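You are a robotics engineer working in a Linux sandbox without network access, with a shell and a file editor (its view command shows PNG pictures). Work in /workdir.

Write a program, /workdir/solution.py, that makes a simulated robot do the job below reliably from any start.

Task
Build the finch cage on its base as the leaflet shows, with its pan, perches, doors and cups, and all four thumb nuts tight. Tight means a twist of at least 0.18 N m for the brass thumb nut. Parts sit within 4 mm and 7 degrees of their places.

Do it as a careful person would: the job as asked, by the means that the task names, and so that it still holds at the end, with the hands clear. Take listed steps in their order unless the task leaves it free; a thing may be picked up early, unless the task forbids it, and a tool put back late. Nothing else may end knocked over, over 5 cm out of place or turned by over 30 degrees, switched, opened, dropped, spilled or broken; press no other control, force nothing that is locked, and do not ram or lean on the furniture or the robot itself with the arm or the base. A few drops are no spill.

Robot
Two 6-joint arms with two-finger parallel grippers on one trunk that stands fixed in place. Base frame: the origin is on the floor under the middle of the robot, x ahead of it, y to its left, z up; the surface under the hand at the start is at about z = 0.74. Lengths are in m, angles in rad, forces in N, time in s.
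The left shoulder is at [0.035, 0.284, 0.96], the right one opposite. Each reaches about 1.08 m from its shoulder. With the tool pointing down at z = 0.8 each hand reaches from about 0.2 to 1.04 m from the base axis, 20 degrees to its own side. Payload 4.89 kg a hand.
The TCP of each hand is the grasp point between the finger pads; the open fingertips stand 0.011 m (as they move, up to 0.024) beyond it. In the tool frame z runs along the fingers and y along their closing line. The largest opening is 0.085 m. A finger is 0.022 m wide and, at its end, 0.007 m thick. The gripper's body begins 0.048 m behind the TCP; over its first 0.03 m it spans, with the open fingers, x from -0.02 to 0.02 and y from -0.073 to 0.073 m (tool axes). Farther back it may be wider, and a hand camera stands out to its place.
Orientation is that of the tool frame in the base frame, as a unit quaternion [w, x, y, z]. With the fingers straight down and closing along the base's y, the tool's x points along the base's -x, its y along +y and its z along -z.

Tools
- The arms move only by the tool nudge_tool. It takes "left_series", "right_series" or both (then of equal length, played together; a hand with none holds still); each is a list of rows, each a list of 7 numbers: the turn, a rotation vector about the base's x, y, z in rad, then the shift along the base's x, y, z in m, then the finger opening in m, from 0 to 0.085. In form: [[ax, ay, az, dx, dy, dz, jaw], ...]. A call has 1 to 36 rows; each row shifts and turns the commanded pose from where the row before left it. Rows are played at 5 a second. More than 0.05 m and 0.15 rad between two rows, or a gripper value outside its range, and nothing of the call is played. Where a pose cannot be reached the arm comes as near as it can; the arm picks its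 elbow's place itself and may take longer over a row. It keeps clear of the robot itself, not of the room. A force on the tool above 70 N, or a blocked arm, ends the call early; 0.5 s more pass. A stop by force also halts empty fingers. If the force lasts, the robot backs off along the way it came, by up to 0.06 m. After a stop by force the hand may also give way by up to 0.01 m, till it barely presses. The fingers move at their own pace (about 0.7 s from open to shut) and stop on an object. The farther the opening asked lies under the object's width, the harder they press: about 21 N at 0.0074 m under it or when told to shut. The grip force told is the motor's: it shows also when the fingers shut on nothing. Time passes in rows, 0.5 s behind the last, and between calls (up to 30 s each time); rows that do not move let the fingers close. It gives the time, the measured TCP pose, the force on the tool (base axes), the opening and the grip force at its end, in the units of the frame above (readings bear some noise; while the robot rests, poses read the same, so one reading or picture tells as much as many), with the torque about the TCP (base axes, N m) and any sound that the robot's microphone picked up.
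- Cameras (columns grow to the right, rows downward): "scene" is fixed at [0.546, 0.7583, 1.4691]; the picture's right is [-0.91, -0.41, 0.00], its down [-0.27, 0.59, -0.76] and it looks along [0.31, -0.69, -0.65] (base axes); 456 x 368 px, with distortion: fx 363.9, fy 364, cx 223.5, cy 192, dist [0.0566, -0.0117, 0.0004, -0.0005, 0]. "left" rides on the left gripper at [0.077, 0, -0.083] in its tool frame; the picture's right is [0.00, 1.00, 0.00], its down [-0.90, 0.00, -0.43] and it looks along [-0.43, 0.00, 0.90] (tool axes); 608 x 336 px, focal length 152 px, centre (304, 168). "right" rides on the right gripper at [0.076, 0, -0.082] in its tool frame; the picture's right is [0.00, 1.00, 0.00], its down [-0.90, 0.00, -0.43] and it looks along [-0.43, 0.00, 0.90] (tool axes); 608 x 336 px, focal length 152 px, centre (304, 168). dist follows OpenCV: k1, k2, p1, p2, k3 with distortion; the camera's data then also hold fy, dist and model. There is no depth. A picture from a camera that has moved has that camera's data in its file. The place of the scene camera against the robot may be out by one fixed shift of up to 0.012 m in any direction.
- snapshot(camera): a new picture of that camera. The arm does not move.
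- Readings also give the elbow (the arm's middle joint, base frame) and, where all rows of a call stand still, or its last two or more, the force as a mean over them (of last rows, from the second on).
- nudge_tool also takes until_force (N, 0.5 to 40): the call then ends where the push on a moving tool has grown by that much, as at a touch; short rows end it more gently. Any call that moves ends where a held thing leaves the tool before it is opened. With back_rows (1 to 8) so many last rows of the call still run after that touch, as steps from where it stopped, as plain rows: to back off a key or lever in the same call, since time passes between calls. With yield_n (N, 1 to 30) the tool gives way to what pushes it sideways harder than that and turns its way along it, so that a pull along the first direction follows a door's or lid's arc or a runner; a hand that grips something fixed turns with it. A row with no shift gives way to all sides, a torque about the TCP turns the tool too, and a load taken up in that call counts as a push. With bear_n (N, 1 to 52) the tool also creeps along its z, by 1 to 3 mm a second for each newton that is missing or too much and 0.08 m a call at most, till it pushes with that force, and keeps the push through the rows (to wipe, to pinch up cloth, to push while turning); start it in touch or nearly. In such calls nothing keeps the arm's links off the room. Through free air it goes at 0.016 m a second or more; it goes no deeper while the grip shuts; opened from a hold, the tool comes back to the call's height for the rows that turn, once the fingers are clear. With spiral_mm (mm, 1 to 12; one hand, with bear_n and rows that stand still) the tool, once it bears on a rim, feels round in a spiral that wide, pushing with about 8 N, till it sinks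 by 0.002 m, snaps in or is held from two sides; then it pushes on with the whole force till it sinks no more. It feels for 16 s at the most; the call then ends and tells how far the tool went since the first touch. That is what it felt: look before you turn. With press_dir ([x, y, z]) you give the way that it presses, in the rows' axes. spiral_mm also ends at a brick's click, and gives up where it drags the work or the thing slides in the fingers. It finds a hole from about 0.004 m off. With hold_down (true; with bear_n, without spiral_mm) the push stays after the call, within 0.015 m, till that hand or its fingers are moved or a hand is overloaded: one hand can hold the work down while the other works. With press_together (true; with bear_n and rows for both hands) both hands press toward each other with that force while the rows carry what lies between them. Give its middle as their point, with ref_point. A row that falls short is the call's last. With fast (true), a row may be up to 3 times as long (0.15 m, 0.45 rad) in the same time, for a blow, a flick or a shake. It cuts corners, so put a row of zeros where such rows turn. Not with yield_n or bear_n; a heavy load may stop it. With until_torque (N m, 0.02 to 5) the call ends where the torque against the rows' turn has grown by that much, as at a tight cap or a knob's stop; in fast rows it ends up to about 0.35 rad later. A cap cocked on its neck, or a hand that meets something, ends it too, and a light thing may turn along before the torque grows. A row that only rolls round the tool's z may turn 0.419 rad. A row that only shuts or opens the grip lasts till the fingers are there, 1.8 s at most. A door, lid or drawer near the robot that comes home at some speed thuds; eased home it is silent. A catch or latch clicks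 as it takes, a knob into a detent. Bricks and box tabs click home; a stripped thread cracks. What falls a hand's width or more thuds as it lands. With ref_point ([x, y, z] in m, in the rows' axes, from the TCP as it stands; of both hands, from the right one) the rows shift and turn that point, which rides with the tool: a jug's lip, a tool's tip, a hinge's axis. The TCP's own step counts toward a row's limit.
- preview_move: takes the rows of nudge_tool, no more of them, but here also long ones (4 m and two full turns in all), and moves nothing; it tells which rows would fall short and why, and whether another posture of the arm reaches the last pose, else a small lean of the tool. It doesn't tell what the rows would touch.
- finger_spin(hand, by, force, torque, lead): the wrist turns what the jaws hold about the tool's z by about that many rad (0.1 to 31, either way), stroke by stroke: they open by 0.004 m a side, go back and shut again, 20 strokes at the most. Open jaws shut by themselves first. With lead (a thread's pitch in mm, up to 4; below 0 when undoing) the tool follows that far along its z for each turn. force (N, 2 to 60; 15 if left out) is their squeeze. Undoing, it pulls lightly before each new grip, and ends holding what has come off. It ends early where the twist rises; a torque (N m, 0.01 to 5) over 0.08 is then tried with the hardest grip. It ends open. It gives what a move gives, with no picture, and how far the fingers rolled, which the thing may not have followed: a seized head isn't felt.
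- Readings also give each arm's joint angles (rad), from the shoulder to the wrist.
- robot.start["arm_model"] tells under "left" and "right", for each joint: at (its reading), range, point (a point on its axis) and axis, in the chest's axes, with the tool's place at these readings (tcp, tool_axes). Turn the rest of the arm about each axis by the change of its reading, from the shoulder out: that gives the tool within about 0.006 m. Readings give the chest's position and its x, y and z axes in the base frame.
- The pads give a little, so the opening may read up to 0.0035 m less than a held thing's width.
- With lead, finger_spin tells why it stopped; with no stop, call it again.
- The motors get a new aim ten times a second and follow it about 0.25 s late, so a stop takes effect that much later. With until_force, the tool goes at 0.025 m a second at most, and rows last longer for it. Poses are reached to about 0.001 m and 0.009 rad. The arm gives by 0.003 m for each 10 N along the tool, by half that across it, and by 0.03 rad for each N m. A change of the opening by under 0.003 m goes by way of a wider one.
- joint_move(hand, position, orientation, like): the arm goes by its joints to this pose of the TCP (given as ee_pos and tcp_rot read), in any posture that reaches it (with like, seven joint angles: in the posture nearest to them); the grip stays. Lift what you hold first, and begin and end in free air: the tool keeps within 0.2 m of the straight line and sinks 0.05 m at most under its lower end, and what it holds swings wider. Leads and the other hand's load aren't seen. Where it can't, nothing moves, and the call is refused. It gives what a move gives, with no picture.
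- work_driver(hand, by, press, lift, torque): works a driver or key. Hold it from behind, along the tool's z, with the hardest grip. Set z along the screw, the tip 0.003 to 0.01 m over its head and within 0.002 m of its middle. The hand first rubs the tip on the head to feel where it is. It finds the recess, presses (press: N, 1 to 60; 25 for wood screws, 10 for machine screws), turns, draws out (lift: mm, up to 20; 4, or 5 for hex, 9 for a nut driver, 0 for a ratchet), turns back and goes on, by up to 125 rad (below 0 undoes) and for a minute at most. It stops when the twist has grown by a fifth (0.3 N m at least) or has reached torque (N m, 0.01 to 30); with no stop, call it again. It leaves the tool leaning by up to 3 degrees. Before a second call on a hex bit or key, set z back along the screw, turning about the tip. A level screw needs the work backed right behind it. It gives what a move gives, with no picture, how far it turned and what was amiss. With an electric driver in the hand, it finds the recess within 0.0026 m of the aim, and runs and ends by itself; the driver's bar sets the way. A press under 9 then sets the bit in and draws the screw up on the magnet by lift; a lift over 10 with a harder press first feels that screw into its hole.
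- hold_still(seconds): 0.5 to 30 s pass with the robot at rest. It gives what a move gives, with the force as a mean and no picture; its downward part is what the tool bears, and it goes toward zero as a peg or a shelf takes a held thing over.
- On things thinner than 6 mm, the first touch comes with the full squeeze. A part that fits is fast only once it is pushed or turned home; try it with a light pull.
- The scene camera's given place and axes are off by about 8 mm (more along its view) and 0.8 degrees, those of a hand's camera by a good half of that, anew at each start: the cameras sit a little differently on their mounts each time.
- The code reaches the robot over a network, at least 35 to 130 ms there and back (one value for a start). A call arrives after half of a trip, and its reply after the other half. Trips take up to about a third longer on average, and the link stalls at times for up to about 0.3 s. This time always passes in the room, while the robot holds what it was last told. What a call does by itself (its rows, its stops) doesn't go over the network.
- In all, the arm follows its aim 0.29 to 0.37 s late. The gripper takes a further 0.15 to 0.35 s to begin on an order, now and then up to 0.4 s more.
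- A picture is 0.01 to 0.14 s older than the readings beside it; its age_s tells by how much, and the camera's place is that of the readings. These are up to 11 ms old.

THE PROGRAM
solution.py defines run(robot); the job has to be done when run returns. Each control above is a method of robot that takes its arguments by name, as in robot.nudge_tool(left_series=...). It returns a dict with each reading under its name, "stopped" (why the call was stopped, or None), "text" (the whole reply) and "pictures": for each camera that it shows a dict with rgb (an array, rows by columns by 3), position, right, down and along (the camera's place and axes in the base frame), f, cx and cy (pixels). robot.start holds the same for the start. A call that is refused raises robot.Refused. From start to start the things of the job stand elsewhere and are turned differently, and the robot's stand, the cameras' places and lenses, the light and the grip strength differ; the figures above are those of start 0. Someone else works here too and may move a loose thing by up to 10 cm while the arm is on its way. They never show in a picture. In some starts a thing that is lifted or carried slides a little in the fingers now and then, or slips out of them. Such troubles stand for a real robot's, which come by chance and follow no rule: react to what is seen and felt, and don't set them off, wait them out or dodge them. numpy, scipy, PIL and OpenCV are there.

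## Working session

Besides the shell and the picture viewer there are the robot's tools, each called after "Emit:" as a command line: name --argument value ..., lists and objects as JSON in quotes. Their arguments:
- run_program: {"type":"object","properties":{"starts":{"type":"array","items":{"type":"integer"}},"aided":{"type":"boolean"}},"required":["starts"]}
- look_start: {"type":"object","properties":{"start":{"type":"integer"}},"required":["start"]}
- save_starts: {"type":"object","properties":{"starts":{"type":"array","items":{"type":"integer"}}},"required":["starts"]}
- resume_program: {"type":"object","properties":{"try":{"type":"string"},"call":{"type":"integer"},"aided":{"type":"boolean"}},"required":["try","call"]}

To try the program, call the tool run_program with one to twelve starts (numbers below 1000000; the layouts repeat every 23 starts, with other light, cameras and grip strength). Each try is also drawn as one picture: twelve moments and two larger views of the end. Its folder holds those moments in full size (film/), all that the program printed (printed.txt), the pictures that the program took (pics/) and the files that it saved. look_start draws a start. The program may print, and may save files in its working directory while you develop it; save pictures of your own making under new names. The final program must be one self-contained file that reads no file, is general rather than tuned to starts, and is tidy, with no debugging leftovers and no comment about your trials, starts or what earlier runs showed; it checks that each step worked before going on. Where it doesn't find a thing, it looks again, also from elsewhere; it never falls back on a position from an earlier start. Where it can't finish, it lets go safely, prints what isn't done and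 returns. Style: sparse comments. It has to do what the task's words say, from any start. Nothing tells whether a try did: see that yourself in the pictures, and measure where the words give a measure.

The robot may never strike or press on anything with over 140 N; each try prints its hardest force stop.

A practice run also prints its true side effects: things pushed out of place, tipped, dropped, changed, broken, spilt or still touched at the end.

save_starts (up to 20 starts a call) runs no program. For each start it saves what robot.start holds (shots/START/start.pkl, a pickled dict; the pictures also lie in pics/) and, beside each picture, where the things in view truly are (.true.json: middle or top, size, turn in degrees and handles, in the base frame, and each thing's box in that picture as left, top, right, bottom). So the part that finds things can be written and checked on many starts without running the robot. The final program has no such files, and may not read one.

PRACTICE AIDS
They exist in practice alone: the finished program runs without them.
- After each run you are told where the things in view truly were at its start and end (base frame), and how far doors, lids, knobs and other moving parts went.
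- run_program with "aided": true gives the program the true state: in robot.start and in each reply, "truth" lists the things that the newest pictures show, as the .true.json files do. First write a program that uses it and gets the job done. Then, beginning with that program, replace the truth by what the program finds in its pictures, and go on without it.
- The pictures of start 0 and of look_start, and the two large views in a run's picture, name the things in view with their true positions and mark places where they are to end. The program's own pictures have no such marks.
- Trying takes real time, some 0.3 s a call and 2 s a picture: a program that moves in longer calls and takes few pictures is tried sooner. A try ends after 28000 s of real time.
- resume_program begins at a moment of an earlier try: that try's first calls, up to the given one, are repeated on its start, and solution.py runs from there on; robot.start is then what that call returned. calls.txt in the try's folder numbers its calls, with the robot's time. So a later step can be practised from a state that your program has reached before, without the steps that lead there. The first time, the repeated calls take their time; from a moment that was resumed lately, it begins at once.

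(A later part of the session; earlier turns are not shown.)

```bash
cd /workdir && cat src/30_vision.py
```

```text
# ---------------------------------------------------------------- seeing

TONES = np.array([[0.33, 0.34, 0.33], [1.1, -1.1, 0], [0.55, 0.55, -1.1]], np.float32)
CONTRAST = 0.035
BINS, UNSEEN = 12, -128
COLOURS = {"red": ((0, 1.4, -0.9), 0.15, 0.5), "yellow": ((0, -0.5, 1), 0.08, 0.5), "blue": ((0, -0.5, -1), 0.5, 1.1)}


class Lens:
    """What is learnt about a hand camera: how it sits on its mount and how it shows the board."""

    def __init__(self):
        self.mount, self.board = np.eye(4), np.zeros(3)


def evenly_sharp(image):
    """Brings the pictures of soft and of crisp cameras to about the same sharpness."""
    grey = image.mean(2)
    fine, coarse = (np.hypot(*np.gradient(g)) for g in (grey, cv2.GaussianBlur(grey, (0, 0), 1.5)))
    strong = coarse >= np.quantile(coarse, 0.99)
    gain = np.clip(8 * (2 * coarse[strong].mean() / (fine[strong].mean() + 1e-6) - 1), -0.3, 2.6)
    image = image + float(gain) * (image - cv2.GaussianBlur(image, (0, 0), 0.9))
    return np.maximum(cv2.GaussianBlur(image, (0, 0), 0.5), -10)


def halved(maps):
    maps = np.maximum(maps[..., :-1:2], maps[..., 1::2])
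    return np.maximum(maps[..., :-1:2, :], maps[..., 1::2, :])


class View:
    """One picture of a hand camera, with the robot's balls that may hide things in it."""

    def __init__(self, picture, lens, balls):
        self.lens = lens
        axes = Rotation.from_matrix(np.array([picture[k] for k in ("right", "down", "along")]).T)
        self.given = pose(axes.as_matrix(), picture["position"])
        self.balls = balls[carry(inv(self.given), balls[:, :3])[:, 2] > 0]
        self.f, self.centre = picture["f"], np.array([picture["cx"], picture["cy"]]) - 0.5
        self.rgb = np.asarray(picture["rgb"])
        self.size = np.array(self.rgb.shape[1::-1])
        self.tones = np.log(evenly_sharp(self.rgb.astype(np.float32)) + 40) @ TONES.T
        self.maps = {}

    @property
    def T(self):
        return self.given @ self.lens.mount

    def pixels(self, local):
        return self.centre + self.f * local[..., :2] / np.maximum(local[..., 2:], 1e-3)

    def project(self, points):
        return self.pixels(carry(inv(self.T), points))

    def rays(self, uv):
        uv = np.asarray(uv, float)
        return unit(np.concatenate([(uv - self.centre) / self.f, np.ones_like(uv[..., :1])], -1)) @ self.T[:3, :3].T

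    def inside(self, uv, border=3):
        return ((uv > border) & (uv < self.size - 1 - border)).all(-1)

    def sees(self, points, solids=None):
        eye = at(self.T)
        seen = self.inside(self.project(points))
        seen[seen] = ~behind_balls(eye, points[seen], self.balls)
        if solids and seen.any():
            seen[seen] = ~solids.hide(eye, points[seen])
        return seen

    def sample(self, image, uv):
        uv = uv.astype(np.float32)
        return cv2.remap(image, uv[..., 0], uv[..., 1], cv2.INTER_CUBIC, borderMode=cv2.BORDER_REPLICATE)

    def clear(self):
        """Where the robot does not cover the picture, in cells of 4 pixels."""
        cells = np.stack(np.meshgrid(*map(np.arange, self.size // 4)), -1) * 4 + 1.5
        seen = self.sees(at(self.T) + self.rays(cells.reshape(-1, 2))).reshape(cells.shape[:2])
        return cv2.morphologyEx(seen.astype(np.uint8), cv2.MORPH_OPEN, np.ones((3, 3)))

    def lines(self):
        """How much of an edge (0) or a wire (1) lies in each cell of 2 pixels, for each direction."""
        maps = []
        taps = grid(range(-4, 5), range(-4, 5)).reshape(9, 9, 2)[..., ::-1]
        for angle in np.arange(BINS) * np.pi / BINS:
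            n = np.array([np.cos(angle), np.sin(angle)])
            u, v = taps @ n, taps @ [-n[1], n[0]]
            kernel = u * np.exp(-u**2 / (2 * 0.6**2) - v**2 / (2 * 1.8**2))
            slope = cv2.filter2D(self.tones, -1, (kernel / (kernel * u).sum()).astype(np.float32))
            a, b = (cv2.warpAffine(slope, np.c_[np.eye(2), s * n], self.size.tolist()) for s in both(1.1))
            power = np.maximum(np.array([slope * slope, -a * b]) @ np.ones(3, np.float32), 0)
            maps.append(halved((255 * power / (power + CONTRAST**2)).astype(np.uint8)))
        return np.stack(maps, 1)

    def evidence(self, cell):
        """Blurred lines in cells of so many pixels, less the clutter around them."""
        if cell not in self.maps:
            maps = self.lines
            while maps.shape[-1] * cell > self.size[0]:
                maps = halved(maps)
            maps = np.array([[cv2.GaussianBlur(m, (0, 0), 0.6) for m in group] for group in maps], np.float32)
            clutter = np.array([cv2.GaussianBlur(m, (0, 0), 2) for m in maps.mean(1)])
            maps = ((maps - 0.6 * clutter[:, None]) / 2.01).astype(np.int8).reshape(2 * BINS, *maps.shape[2:])
            clear = cv2.resize(self.clear, maps.shape[:0:-1], interpolation=cv2.INTER_NEAREST)
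            maps[:, np.pad(clear[1:-1, 1:-1], 1) == 0] = UNSEEN
            self.maps[cell] = maps
        return self.maps[cell]

    def cue(self, name):
        """How much each pixel looks like mesh, or like a colour set against the board's own."""
        if name not in self.maps:
            if name == "mesh":
                wires = np.array([cv2.GaussianBlur(m, (0, 0), 2.5) for m in self.lines[WIRE]])
                crossing = np.max([np.minimum(wires, np.roll(wires, k, 0)).max(0) for k in (4, 5, 6)], 0)
                value = cv2.resize(crossing, self.size.tolist()) / 70 - 0.1
            else:
                weights, low, high = COLOURS[name]
                value = ((self.tones - self.lens.board) @ weights - low) / (high - low)
            self.maps[name] = (255 * np.clip(value, 0, 1)).astype(np.uint8)
        return self.maps[name]


def trace(view, marks, T):
    """Where marks fall in the picture if T takes them to the camera's frame: pixels, normals,
    half widths and whether they face the camera."""
    R = np.swapaxes(T[..., :3, :3], -1, -2)
    points, along = carry(T, marks[:, :3]), marks[:, 3:6] @ R
    side = np.cross(along, unit(points))
    facing = (((marks[:, 6:9] @ R) * points).sum(-1) <= 0) | (((marks[:, 9:12] @ R) * points).sum(-1) <= 0)
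    facing &= (norm(side) > 0.25) & (points[..., 2] > 0.015)
    side = unit(side)
    uv, flank = view.pixels(points), view.pixels(points + side * marks[:, 13:14])
    normal = unit(side[..., :2])
    width = abs(((flank - uv) * normal).sum(-1))
    return np.where(marks[:, 12:13] == FLANK, flank, uv), normal, width, facing


def shown(view, shape, T, placed=()):
    """The marks of a shape at T that this view can show."""
    points = carry(T, shape.marks[:, :3])
    points = points + unit(at(view.T) - points) * abs(shape.marks[:, 13:14]) * 2
    seen = trace(view, shape.marks, inv(view.T) @ T)[3]
    seen[seen] = view.sees(points[seen], Solids([(shape.boxes, T), *placed]))
    return shape.marks[seen]


def profiles(view, marks, T, offsets):
    """How much each mark looks like itself at these pixel offsets across it."""
    uv, normal, width, _ = trace(view, marks, T)
    wire = marks[:, 12:13] == WIRE

    def slope(extra, aside):
        middle = uv + aside * normal[:, ::-1] * (1, -1)
        a, b = (view.sample(view.tones, middle[:, None] + normal[:, None] * (offsets + extra + s)[..., None])
                for s in both(0.5))
        return b - a

    half = np.hypot(width, 0.8)[:, None] * wire
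    a, b, c, d = (slope(extra, aside) for extra in both(half) for aside in both(1.2))
    crosswise = np.minimum(*(np.where(wire, -1, 1) * (p * q).sum(-1) for p, q in ((a, d), (b, c))))
    flanks = np.sqrt(np.maximum((a * b).sum(-1), 0) * np.maximum((c * d).sum(-1), 0))
    return uv, normal, np.sqrt(np.maximum(crosswise, np.clip(width[:, None] - 1, 0, 0.5) * flanks))


def peaks(view, marks, T, reach, keep=4):
    """The best few places across each mark: their offsets and strengths (0 to 1)."""
    offsets = np.arange(-reach - 0.5, reach + 0.75, 0.5)
    uv, normal, curve = profiles(view, marks, T, offsets)
    before, mid, after = curve[:, :-2], curve[:, 1:-1], curve[:, 2:]
    where = offsets[1:-1] + np.clip(0.25 * (after - before) / (2 * mid - before - after + 1e-9), -0.3, 0.3)
    strength = np.where((mid > before) & (mid >= after), mid, 0)
    best = np.argsort(-strength, 1)[:, :keep]
    strength = np.take_along_axis(strength, best, 1)
    strength = strength**2 / (strength**2 + CONTRAST**2) * np.sqrt(strength / (strength[:, :1] + 1e-9))
    return uv, normal, np.take_along_axis(where, best, 1), strength


def align(sights, slack, reaches):
    """Fits parameters, each expected within its slack of zero, so that marks lie on what the
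    pictures show. A sight is (view, function from parameters to marks and their camera-frame pose)."""
    x = np.zeros(len(slack))
    for reach in reaches if sights else ():
        rows = []
        for view, model in sights:
            marks, T = model(x * slack)
            uv, normal, where, strength = peaks(view, marks, T, reach)
            moves = [((trace(view, *model((x + step) * slack))[0] - uv) * normal).sum(1) / 0.01
                     for step in 0.01 * np.eye(len(x))]
            rows.append((np.array(moves).T, where, strength, marks[:, 14]))
        J, where, strength, weight = (np.concatenate(column) for column in zip(*rows))
        dx = np.zeros(len(x))
        for sigma in np.geomspace(0.55 * reach, max(0.2 * reach, 0.35), 10):
            odds = strength * np.exp(-0.5 * ((where - (J @ dx)[:, None]) / sigma) ** 2)
            total = odds.sum(1) + 1e-9
            w = weight * total / (total + 0.25) / (2 * sigma) ** 2
            information = (J.T * w) @ J + np.eye(len(x))
            dx = np.linalg.solve(information, (J.T * w) @ ((odds * where).sum(1) / total) - x)
        x = x + dx
    return x * slack


def agreement(views, shape, T, placed=()):
    """The share of the visible marks that the pictures show within a pixel or so."""
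    found = total = 0
    for view in views:
        marks = shown(view, shape, T, placed)
        if len(marks):
            _, _, where, strength = peaks(view, marks, inv(view.T) @ T, 2)
            found += marks[:, 14] @ (strength * np.exp(-0.5 * (where / 0.7) ** 2)).max(1)
            total += marks[:, 14].sum()
    return found / max(total, 0.25 * shape.marks[:, 14].sum())


def refine(views, shape, T, slack, reaches, placed, pivot):
    """Improves the pose T. Slack is in mm and degrees along the axes of the pose pivot."""
    rest = inv(pivot) @ T
    sights = []
    for view in views:
        marks, lead = shown(view, shape, T, placed), inv(view.T) @ pivot
        if len(marks):
            sights.append((view, lambda x, marks=marks, lead=lead: (marks, lead @ twist(x) @ rest)))
    return pivot @ twist(align(sights, np.array(slack) * MM_DEG, reaches)) @ rest


def likeness(views, marks, poses, cell):
    """A quick score for many poses at once."""
    if len(poses) > 1000:
        return np.concatenate([likeness(views, marks, poses[i:i + 1000], cell) for i in range(0, len(poses), 1000)])
    marks = marks.astype(np.float32)
    points, along, n1, n2 = (marks[:, k:k + 3].T for k in (0, 3, 6, 9))
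    layer, flank = np.int32(BINS) * (marks[:, 12] == WIRE), marks[:, 13] * (marks[:, 12] == FLANK)
    found = total = 0
    for view in views:
        maps, f, centre = view.evidence(cell), view.f / cell, ((view.centre + 0.5) / cell).tolist()
        T = inv(view.T) @ poses
        eye, T = at(inv(T)).astype(np.float32), T.astype(np.float32)
        x, y, z = (T[:, k, :3] @ points + T[:, k, 3:] for k in range(3))
        dx, dy, dz = (T[:, k, :3] @ along for k in range(3))
        nx, ny = y * dz - z * dy, z * dx - x * dz
        if flank.any():
            out = flank / (np.sqrt(nx * nx + ny * ny) + 1e-9)
            x, y = x + out * nx, y + out * ny
        scale = float(f) / np.maximum(z, 1e-3)
        u = np.clip(x * scale + centre[0], 0, maps.shape[2] - 1).astype(np.int32)
        v = np.clip(y * scale + centre[1], 0, maps.shape[1] - 1).astype(np.int32)
        direction = (np.arctan2(ny, nx) * (BINS / np.pi) + (BINS + 0.5)).astype(np.int32) % BINS
        value = maps.take(((layer + direction) * maps.shape[1] + v) * maps.shape[2] + u)
        facing = (eye @ n1 >= (points * n1).sum(0)) | (eye @ n2 >= (points * n2).sum(0))
        seen = facing & (value != UNSEEN)
        found = found + (seen * value) @ marks[:, 14]
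        total = total + 0.6 * (seen @ marks[:, 14]) + 0.4 * (facing @ marks[:, 14])
    return found / np.maximum(total, 1) / 127


def climb(judge, poses, middle, jitter, random, cells, keep):
    """Lets the most promising poses wander to where judge(poses, cell) likes them better. Jitter
    is the first step in mm and degrees along the world's axes. Gives poses and scores, best first."""
    scores = judge(poses, cells[0])
    for k, cell in enumerate(cells):
        poses = poses[np.argsort(-scores)[:20 * keep]]
        crowding = np.tril(cdist(*[at(poses @ middle)] * 2) < 0.02, -1).sum(1)
        poses = poses[crowding < max(2, 0.4 * keep * 0.7**k)][:max(4, int(keep * 0.7**k))]
        steps = random.normal(size=(len(poses) * 40, 6)) * jitter * MM_DEG * 0.7**k
        steps[::40] = 0
        poses = np.repeat(poses, 40, 0)
        poses = about(at(poses @ middle), twist(steps)) @ poses
        scores = judge(poses, cell)
        best = scores.reshape(-1, 40).argmax(1) + np.arange(0, len(poses), 40)
        poses, scores = poses[best], scores[best]
    order = np.argsort(-scores)
    return poses[order], scores[order]


def vote(views, cue, points):
    """The mean of a cue over the pictures of each point, near pictures counting most."""
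    found = total = np.zeros(points.shape[:-1])
    for view in views:
        uv = view.project(points)
        u, v = np.moveaxis(np.clip(uv + 0.5, 0, view.size - 1).astype(int), -1, 0)
        weight = view.clear[v // 4, u // 4] * view.inside(uv) * (0.3 / np.maximum(norm(points - at(view.T)), 0.2)) ** 4
        found, total = found + weight * view.cue(cue)[v, u] / 255, total + weight
    return found / (total + 0.15)
```

```bash
cd /workdir && cat src/40_parts.py src/41_grips.py src/42_kinds.py
```

```text
# ---------------------------------------------------------------- the kit
# The cage's frame lies on the work board under the middle of the base, x towards the leaflet.

TABLE, PAN_FLOOR, RECESS, RAIL, POST_TOP, ROOF_TOP, ROD_TOP = -12, 6, 29.7, 33.7, 174, 182, 191
ROD_X, ROD_Y = 65, 100
BRACKET_X, BRACKET_Z, DOOR_X, RING_Y, RING_Z = 44.5, 92.5, 45, 27, 75.5
OUTLINE, DETAIL, TELLTALE = 0, 1, 2


def fixture_shape():
    s = Shape(12)
    s.rim(48, 83, RAIL, trim=4)
    s.rim(83, 118, RAIL, trim=33)
    s.line((-245, -435, 0), (-245, 435, 0), Z, Z, weight=0.6)
    s.line((-83, -78, 23), (-83, 78, 23), -X, -X)
    for a in both(1):
        s.line((-240, a * 440, 0), (200, a * 440, 0), Z, Z, weight=0.6)
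        s.line((-83, a * 83, 9), (-83, a * 83, 21), -X, -X)
        for b in both(1):
            x, y = a * ROD_X, b * ROD_Y
            s.wire((x, y, 40), (x, y, 180), radius=2.5, weight=1.5)
            s.line((a * 83, b * 91, RECESS), (a * 83, b * 115, RECESS), Z, Z)
            s.line((a * 56, b * 118, RECESS), (a * 80, b * 118, RECESS), Z, Z)
            s.solid((x - 2.5, x + 2.5), (y - 2.5, y + 2.5), (RECESS, ROD_TOP))
            s.solid((a * 63, a * 95), (b * 98, b * 130), (0, 7))
            s.solid((-131 + a * 53, -131 + a * 68), (b * 353, b * 377), (0, 26))
            s.solid((-131 + a * 39, -109 + a * 39), (269 + b * 24, 269 + b * 39), (0, 16))
            s.solid((119 + a * 38, 143 + a * 38), (333 + b * 88, 333 + b * 103), (0, 26))
            s.solid((-137 + a * 32.5, -110 + a * 32.5), (-265 + b * 36, -265 + b * 44), (0, 17), False)
        s.solid((a * 48, a * 83), both(88), (0, RAIL))
        s.solid(both(53), (a * 83, a * 118), (0, RAIL))
        s.solid(both(83), (a * 83, a * 118), (0, RECESS))
    s.solid(both(83), both(83), (0, 8))
    s.solid((-245, 245), both(440), (-60, 0))
    s.solid((-270, 600), (-1200, 590), (-90, TABLE))
    s.solid((-520, 600), both(1200), (-200, -70), False)
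    return s


def leaflet_shape():
    s = Shape(14)
    s.rim(150, 210, 0)
    s.solid(both(150), both(210), (-4, 0))
    s.solid((-150, 60), both(200), (-140, -4))
    return s


def pan_shape():
    s = Shape(8)
    s.block((-2.5, 0), both(80), (0, 22.5))
    s.block((-21, -2.5), both(11), (4, 22))
    s.wire((123.6, -72, 10.8), (123.6, 72, 10.8), radius=0.9)
    for a in both(1):
        s.wire((2, a * 78.8, 10.8), (116, a * 78.8, 10.8), radius=0.9)
    s.solid((0, 125), both(80), (0, 12), False)
    return s


def post_shape():
    s = Shape(10)
    s.outline(both(9.8), both(9.8), (0, 144))
    s.solid(both(10), both(10), (0, 144))
    for out in (X, Y, -X, -Y):
        s.line(9.3 * out + 6 * Z, 9.3 * out + 136 * Z, out, out, kind=WIRE, radius=2.2)
    return s


def panel_shape(width, mesh_from=3):
    """A mesh panel standing on z = 0, its outer face towards +y."""
    s = Shape(9)
    x = width / 2 - 1.5
    s.wire((-x, 0, 1.5), (x, 0, 1.5), (x, 0, 136.5), (-x, 0, 136.5), (-x, 0, 1.5), radius=1.5)
    s.solid(both(width / 2), both(1.5), (0, 138), False)
    s.group = DETAIL
    xs = 12.7 * np.arange(-int(x / 12.7), int(x / 12.7) + 1)
    zs = [z for z in 69 + 12.7 * np.arange(-5, 6) if z > mesh_from]
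    for x in xs:
        s.wire((x, 0.5, zs[0]), (x, 0.5, zs[-1]), radius=0.45, weight=0.5, count=len(zs) - 1)
    for z in zs:
        s.wire((xs[0], -0.5, z), (xs[-1], -0.5, z), radius=0.45, weight=0.5, count=len(xs) - 1)
    s.group, s.spacing = TELLTALE, 5
    return s


def back_shape(mesh_from=3):
    s = panel_shape(188, mesh_from)
    for x in both(BRACKET_X):
        s.line((x - 6, -13.7, 91.5), (x + 6, -13.7, 91.5))
        for a in both(1):
            s.wire((x + a * 10, -2, 103.5), (x + a * 10, -13.5, 103.5), radius=0.6)
        s.solid((x - 10.5, x + 10.5), (-13.5, -1.5), (91, 104), False)
    return s


def front_shape():
    s = back_shape(mesh_from=60)
    s.spacing = 8
    for x in both(DOOR_X):
        s.wire((x - 20, 0, 11), (x + 20, 0, 11), radius=1.2)
        s.wire((x - 20, 0, 56.5), (x + 20, 0, 56.5), radius=1.2)
        for a in both(1):
            for edge in (25.9, 34.3):
                s.line((x + a * edge, 7.5, 5), (x + a * edge, 7.5, 48))
            s.solid((x + a * 25.9, x + a * 34.3), (1.5, 8), (0, 58))
    return s


def end_shape():
    s = panel_shape(118)
    s.circle(np.array([0, RING_Y, RING_Z]), 19.5, wire=0.9)
    for x in both(5):
        s.wire((x, -1.5, 61), (x, -1.5, 74), radius=0.9)
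    s.solid(both(20), (1.5, 47.5), (RING_Z - 1.5, RING_Z + 1.5), False)
    return s


def door_shape():
    s = Shape(6)
    s.wire((-28.8, 0, 1.2), (28.8, 0, 1.2), (28.8, 0, 58.8), (-28.8, 0, 58.8), (-28.8, 0, 1.2), radius=1.2)
    s.solid(both(30), both(1.2), (0, 60), False)
    s.group = DETAIL
    for k in 9.5 * np.arange(-2.5, 3):
        s.wire((k, 0, 6.25), (k, 0, 53.75), radius=0.5, weight=0.5, count=5)
        s.wire((-23.75, 0, 30 + k), (23.75, 0, 30 + k), radius=0.5, weight=0.5, count=5)
    s.group = TELLTALE
    s.block(both(5.9), (1.2, 21), (35.5, 52.5))
    s.spots = grid(both(4), (3, 12), (38, 50)) * MM
    return s


def perch_shape():
    s = Shape(7)
    s.bar(-61.5 * X, 61.5 * X, 5)
    s.group = TELLTALE
    for a in both(1):
        s.circle(a * 61.5 * X, 5, a * X, weight=1.5, count=10)
    s.solid(both(61.5), both(5), both(5), False)
    s.group = DETAIL
    s.wire(-58 * X, 58 * X, radius=4.8, weight=0.5)
    return s


def roof_shape():
    s = Shape(11)
    s.rim(76, 112, 7)
    s.rim(53.5, 88.5, 7)
    s.bar((0, -29, 41.5), (0, 29, 41.5), 6.7)
    s.solid(both(6.7), both(29), (35, 48))
    s.solid(both(54), both(89), (0, 5), False)
    s.group = DETAIL
    for a in both(1):
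        s.line((a * 76, -110, 0), (a * 76, 110, 0), a * X, a * X, weight=0.5)
        s.line((-74, a * 112, 0), (74, a * 112, 0), a * Y, a * Y, weight=0.5)
        s.wire((0, a * 38, 8), (0, a * 38, 36), radius=1.3)
        s.solid((a * 53.5, a * 76), both(112), (0, 7))
        s.solid(both(54), (a * 88.5, a * 112), (0, 7))
        s.solid(both(1.5), (a * 29, a * 39.5), (5, 43), False)
        for b in both(1):
            s.circle(np.array([a * ROD_X, b * ROD_Y, 7]), 2.9, wall=-1, count=8)
    return s


def nut_shape():
    s = Shape(3)
    s.circle(13 * Z, 13)
    s.solid(both(13), both(13), (0, 13), False)
    s.group = DETAIL
    s.circle(13 * Z, 2.5, wall=-1, count=8)
    s.circle(3 * Z, 13, -Z, weight=0.7)
    s.bar(3 * Z, 13 * Z, 13)
    s.paint(12, 4)
    s.paint(12, 12)
    return s


def cup_shape():
    s = Shape(4)
    s.circle(37.5 * Z, 20.6, wire=1.3, weight=1.5)
    s.bar(22 * Z, 34 * Z, 20.3)
    s.bar(1 * Z, 17 * Z, 14.3)
    s.circle(0.3 * Z, 13.7, -Z, count=16)
    s.circle(20.8 * Z, 19.8, -Z)
    for radius, z in ((13, 1), (19.5, 22), (21, 37)):
        s.paint(radius, z, 12)
    s.solid(both(22), both(22), (20, 38), False)
    s.solid(both(15), both(15), (0, 20), False)
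    for hx, hy in ((19, 9), (15, 15), (9, 19)):
        s.solid(both(hx), both(hy), (22, 36))
    return s


FIXTURE, LEAFLET = fixture_shape(), leaflet_shape()
LEAFLET_POSE = mm(174.6, 0, 136) @ rot(Y, -60)


# ---------------------------------------------------------------- ways to hold the parts

PAD = 11  # half the side of the square at a pad's tip
APPROACH = 0.05
GRIP = np.dtype([("tool", float, (4, 4)), ("held", float, (4, 4)), ("width", float), ("opening", float),
                 ("cost", float), ("firm", bool)])


def pinches(point, down, closing, width, swings, best=0, cost=0, gaps=(7, 3.5), skews=(0,), floor=True, firm=True):
    """Grips that come along `down`, swung about the closing line. With floor, the pads end at the
    point; without, they are centred on it. A skewed grip straightens the part as it lifts, from
    `tool` to `held`. Only firm grips serve for building."""
    swing, flip, gap, skew = grid(swings, (0, 180), gaps, skews).T
    reach = PAD * (abs(np.sin(swing * DEG)) + abs(np.cos(swing * DEG))) * floor
    grips = np.zeros(len(swing), GRIP)
    grips["held"] = (shift((point - reach[:, None] * down) * MM) @ rot(closing, swing) @ pose(tool_axes(down, closing))
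                     @ rot(Z, flip) @ mm(0, 0, PAD + 3 * (not floor) - fingertip(width * MM) / MM))
    grips["tool"] = about((point - 6 * down) * MM, rot(np.cross(down, closing), skew)) @ grips["held"]
    grips["width"], grips["opening"], grips["firm"] = width * MM, (width + 2 * gap) * MM, firm
    grips["cost"] = cost + ((swing - best) / 60) ** 2 + (skew / 22) ** 2 + 0.15 * (gaps[0] - gap)
    return grips


def edge_pinches(width, height):
    grips = []
    for inward, half, length in ((-Z, height / 2, width), (Z, height / 2, width),
                                 (X, width / 2, height), (-X, width / 2, height)):
        for along in (-0.33, 0, 0.33):
            edge = height / 2 * Z - half * inward + along * length * np.cross(inward, Y)
            for depth, skews, cost in ((22, (0,), 0), (13, range(-36, 37, 12), 0.4)):
                grips.append(pinches(edge + depth * inward, inward, Y, 3, np.linspace(-90, 90, 9), gaps=(9,),
                                     cost=cost + abs(along), skews=skews, firm=inward[2] < 0))
    return grips


def pan_grips():
    return [pinches((x, 0, 2.5), -Z, Y, 24, (-15, 0, 15)) for x in (-15, -18)]


def post_grips():
    swings = [0, *range(15, 51, 5), *range(60, 136, 15)]
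    return [pinches(z * Z, -Z, Y, 20, swings, best=35, cost=abs(z - 110) / 60, floor=False, firm=z > 80)
            for z in (25, 95, 110, 125, 135)] + [
        pinches((-8, 0, z), -X, Y, 20, range(-60, 46, 15), best=-45, cost=0.5, firm=z > 80) for z in (25, 95, 125)]


def bracket_grips():
    return [pinches((x, -3, 99), Y, X, 21.3, (-63, -57, -50, -40, -20, 0, 30), best=-50) for x in both(BRACKET_X)]


def front_grips():
    return [pinches((0, 2.7, z), -Y, X, 38.2, (-30, 0, 20, 35, 45, 55, 62), best=40, gaps=(6,)) for z in (36, 42)]


def end_grips():
    return [pinches((0, 12, RING_Z), -Y, X, 40.8, range(-45, 46, 15), cost=1, firm=False)]


def door_grips():
    knob = [pinches((0, 4, 44), -Y, closing, width, range(-60, 61, 15), best=35 * closing[0], firm=closing[0])
            for closing, width in ((X, 11.8), (Z, 17))]
    return knob + [pinches(8 * Y + 30 * Z + k * np.cross(closing, Y), Y, closing, 60, range(-90, 91, 15),
                           cost=abs(k) / 30, firm=False) for closing in (X, Z) for k in (-15, 0, 15)]


def perch_grips():
    return [pinches((x, 0, -depth), -Z, Y, 10, range(-40, 41, 10), cost=abs(x) / 60 + (depth < 5), firm=abs(x) < 40)
            for x in (0, 15, 30, 45) for depth in (10, 3.9)]


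def roof_grips():
    return [pinches(41.5 * Z, R @ -Z, R @ X, 15.6, range(-60, 61, 12), cost=(1 - R[2, 2]), floor=False, gaps=(8,))
            for R in rot(Y, range(0, 61, 12))[:, :3, :3]]


def nut_grips():
    return [pinches(1.8 * Z, -Z, Y, 25.6, (0, 15, 30, 40, 50))]


def cup_grips():
    return [pinches(z * Z, -Z, Y, width, swings, floor=False, firm=z > 20, cost=z < 20)
            for z, width, swings in ((39, 43, range(0, 106, 15)), (6, 28.6, range(90, 181, 15)))]


class Kind:
    """A sort of part. Rests are the ways it can lie: (turn, height of its middle, play in tilt and
    height, share). Twins are the turns that leave it the same, lookalikes those that only keep its
    outline. Racks are the work board's holders for it."""

    def __init__(self, name, shape, middle, rests, grips, twins=(), lookalikes=(), cue=None, racks=()):
        self.name, self.shape, self.rests, self.cue, self.racks = name, shape, rests, cue, racks
        self.middle = mm(*middle)
        self.balls = shape.balls()
        self.size = norm(self.balls[:, :3] - at(self.middle)).max()
        self.twins, self.lookalikes = (about(at(self.middle), np.array([np.eye(4), *turns]))
                                       for turns in (twins, lookalikes))
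        levers = norm(np.cross(np.eye(3)[:, None], self.balls[:, :3] - at(self.middle))).max(1)
        self.play = np.r_[1, 1, 1, np.minimum(0.06 / levers, 3)]  # mm and degrees that move it about a mm
        self.wobble = 1 if rests[0][2] else 0.1
        groups = [OUTLINE] if len(lookalikes) else [OUTLINE, TELLTALE]
        self.outline = thinned(shape.marks[np.isin(shape.marks[:, 15], groups)], 48)
        self.grips, itself = np.concatenate(grips), Solids([(shape.boxes, np.eye(4))])
        for distance in (0, 0.012, 0.025):
            gaps = itself.gaps(gripper_balls(backed(self.grips["tool"], distance), self.grips["opening"]))
            self.grips = self.grips[spare_room(gaps) > 0]

    def centre(self, T):
        return at(T @ self.middle)

    def points(self, T):
        return carry(T, thinned(self.shape.marks, 24)[:, :3])

    def resting(self, cage, xy, random):
        """Random ways to lie with the middle over these points."""
        turns, *numbers = zip(*self.rests)
        height, tilt, play, share = np.array(numbers, float)
        pick = random.choice(len(share), len(xy), p=share / share.sum())
        a, b, c, d = random.uniform(-1, 1, (4, len(xy)))
        tipped = rot(Z, 180 * a) @ rot(X, tilt[pick] * b) @ rot(Z, 180 * c) @ np.array(turns)[pick]
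        return shift(ground(cage, xy, height[pick] + play[pick] * d)) @ tipped @ inv(self.middle)


def spare_room(gaps):
    """From the gaps of a hand's balls: the room around it, or 0 where it does not fit."""
    pads, rest = gaps[..., :PAD_BALLS].min(-1), gaps[..., PAD_BALLS:].min(-1)
    return np.where((pads > 0.0002) & (rest > 0.003), rest, 0)


LEVEL, FACE_DOWN, FACE_UP = np.eye(4), rot(X, -90), rot(X, 90)
FLIPS = [rot(axis, 180) for axis in (X, Y, Z)]
ALL_ROUND = range(15, 360, 15)
PANEL_RESTS = [(LEVEL, 69, 5, 0, 1), (FACE_DOWN, 16, 16, 10, 2)]
CUP_RESTS = [(LEVEL, 19, 0, 0, 1), (rot(X, 73), 19, 3, 2, 4), (FLIPS[0], 19, 0, 0, 0.5)]

PAN = Kind("pan", pan_shape(), (52, 0, 11), [(LEVEL, 11, 0, 0, 1)], pan_grips())
POST = Kind("post", post_shape(), (0, 0, 72), [(LEVEL, 72, 0, 0, 1), (FACE_DOWN, 10, 0, 0, 1)], post_grips(),
            twins=rot(Z, [90, 180, 270]))
BACK = Kind("back", back_shape(), (0, 0, 69), PANEL_RESTS, bracket_grips() + edge_pinches(188, 138),
            lookalikes=FLIPS, cue="mesh", racks=[mm(169.5, 333, 0) @ rot(Z, -90) @ rot(X, 2)])
FRONT = Kind("front", front_shape(), (0, 0, 69), PANEL_RESTS, front_grips() + bracket_grips() + edge_pinches(188, 138),
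             lookalikes=FLIPS, cue="mesh", racks=[mm(95, 333, 0) @ rot(Z, 90) @ rot(X, -2)])
END = Kind("end", end_shape(), (0, 0, 69),
           [(FACE_DOWN, 40, 44, 12, 6), (rot(X, -58), 38, 2, 3, 1), (rot(X, -50), 45, 2, 3, 1),
            (FACE_UP, 10, 12, 9, 1), (LEVEL, 69, 8, 1, 1)],
           end_grips() + edge_pinches(118, 138), lookalikes=FLIPS, cue="mesh")
DOOR = Kind("door", door_shape(), (0, 0, 30),
            [(FACE_DOWN, 21, 1, 1, 2), (rot(X, -60), 16, 2, 1, 2), (FACE_DOWN, 18, 50, 8, 5),
             (FACE_UP, 2, 1, 1, 1), (LEVEL, 30, 5, 1, 1)], door_grips(),
            lookalikes=[a @ b for a in (LEVEL, FLIPS[2]) for b in rot(Y, [0, 90, 180, 270])][1:], cue="red")
PERCH = Kind("perch", perch_shape(), (0, 0, 0), [(LEVEL, 5, 0, 0, 1), (LEVEL, 17, 0, 0, 1)], perch_grips(),
             twins=[a @ b for a in (LEVEL, FLIPS[2]) for b in rot(X, [0, *ALL_ROUND])][1:],
             racks=[mm(x, -265, 17) @ rot(Z, 90) for x in (-156, -91)])
ROOF = Kind("roof", roof_shape(), (0, 0, 7), [(LEVEL, 7, 0, 0, 2), (LEVEL, 14, 5, 6, 1)], roof_grips(),
            twins=FLIPS[2:], cue="mesh")
NUT = Kind("thumb nut", nut_shape(), (0, 0, 8), [(LEVEL, 8, 0, 0, 1)], nut_grips(), rot(Z, ALL_ROUND), cue="yellow")
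SEED_CUP = Kind("yellow cup", cup_shape(), (0, 0, 19), CUP_RESTS, cup_grips(), rot(Z, ALL_ROUND), cue="yellow")
WATER_CUP = Kind("blue cup", cup_shape(), (0, 0, 19), CUP_RESTS, cup_grips(), rot(Z, ALL_ROUND), cue="blue")
KIT = {PAN: 1, POST: 4, FRONT: 1, BACK: 1, PERCH: 2, ROOF: 1, DOOR: 2, END: 2, SEED_CUP: 1, WATER_CUP: 1, NUT: 4}


class Part:
    def __init__(self, kind):
        self.kind, self.T, self.built = kind, None, False
        self.fell_from = None
        self.misses = []  # tool poses at which taking it failed


class Seat:
    """A part's place in the cage's frame. The part goes in along `way` over `run` mm, from up to
    `slop` mm beside its line, and is surely caught after `catch` mm. It waits at `hover` before the mouth."""

    def __init__(self, name, kind, T, run, slop, catch=10, way=-Z, hover=(0, 0, 22), host=None):
        self.name, self.kind, self.T, self.way, self.host = name, kind, T, way, host
        self.run, self.slop, self.catch = run * MM, slop * MM, catch * MM
        self.hover = np.array(hover) * MM - self.run * way
        self.part, self.done = None, False


def leaflet():
    """The steps in their order, each a list of seats that may be filled in any order."""
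    def pair(name, kind, place, *entry, **more):
        return [Seat(name.format(side), kind, place(s), *entry, **more) for side, s in SIDES.items()]

    rows, wall = (("rear", ROD_X), ("front", -ROD_X)), POST_TOP - RAIL
    front = Seat("front", FRONT, mm(-ROD_X, 0, RAIL) @ rot(Z, 90), wall, 1.5, hover=(0, 0, 30))
    return [
        [Seat("pan", PAN, mm(-83, 0, PAN_FLOOR + 2), 125, 1.5, way=X, hover=(-12, 0, 15))],
        *[pair(row + " {} post", POST, lambda s: mm(x, s * ROD_Y, RECESS), ROD_TOP - RECESS, 1.5, 16) for row, x in rows],
        [Seat("back", BACK, mm(ROD_X, 0, RAIL) @ rot(Z, -90), wall, 1.5, hover=(-8, 0, 30))],
        [front],
        pair("{} end", END, lambda s: mm(0, s * ROD_Y, RAIL) @ rot(Z, 90 - 90 * s), wall, 1.5, hover=(0, 0, 30)),
        pair("{} perch", PERCH, lambda s: mm(0, s * BRACKET_X, RAIL + BRACKET_Z + 5), 46, 1.5, 12),
        pair("{} door", DOOR, lambda s: front.T @ mm(s * DOOR_X, 4.2, 0), 58, 1, 14, hover=(-15, 0, 10), host=front),
        [Seat("roof", ROOF, mm(0, 0, POST_TOP), ROD_TOP - POST_TOP, 1.2)],
        *[pair(row + " {} thumb nut", NUT, lambda s: mm(x, s * ROD_Y, ROD_TOP - 3), 3, 1, 1.4) for row, x in rows],
        *[[Seat(kind.name, kind, mm(0, s * (ROD_Y + RING_Y), 89), 21, 2.5, hover=(0, 22 * s, 10))]
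          for kind, s in ((SEED_CUP, 1), (WATER_CUP, -1))]]
```

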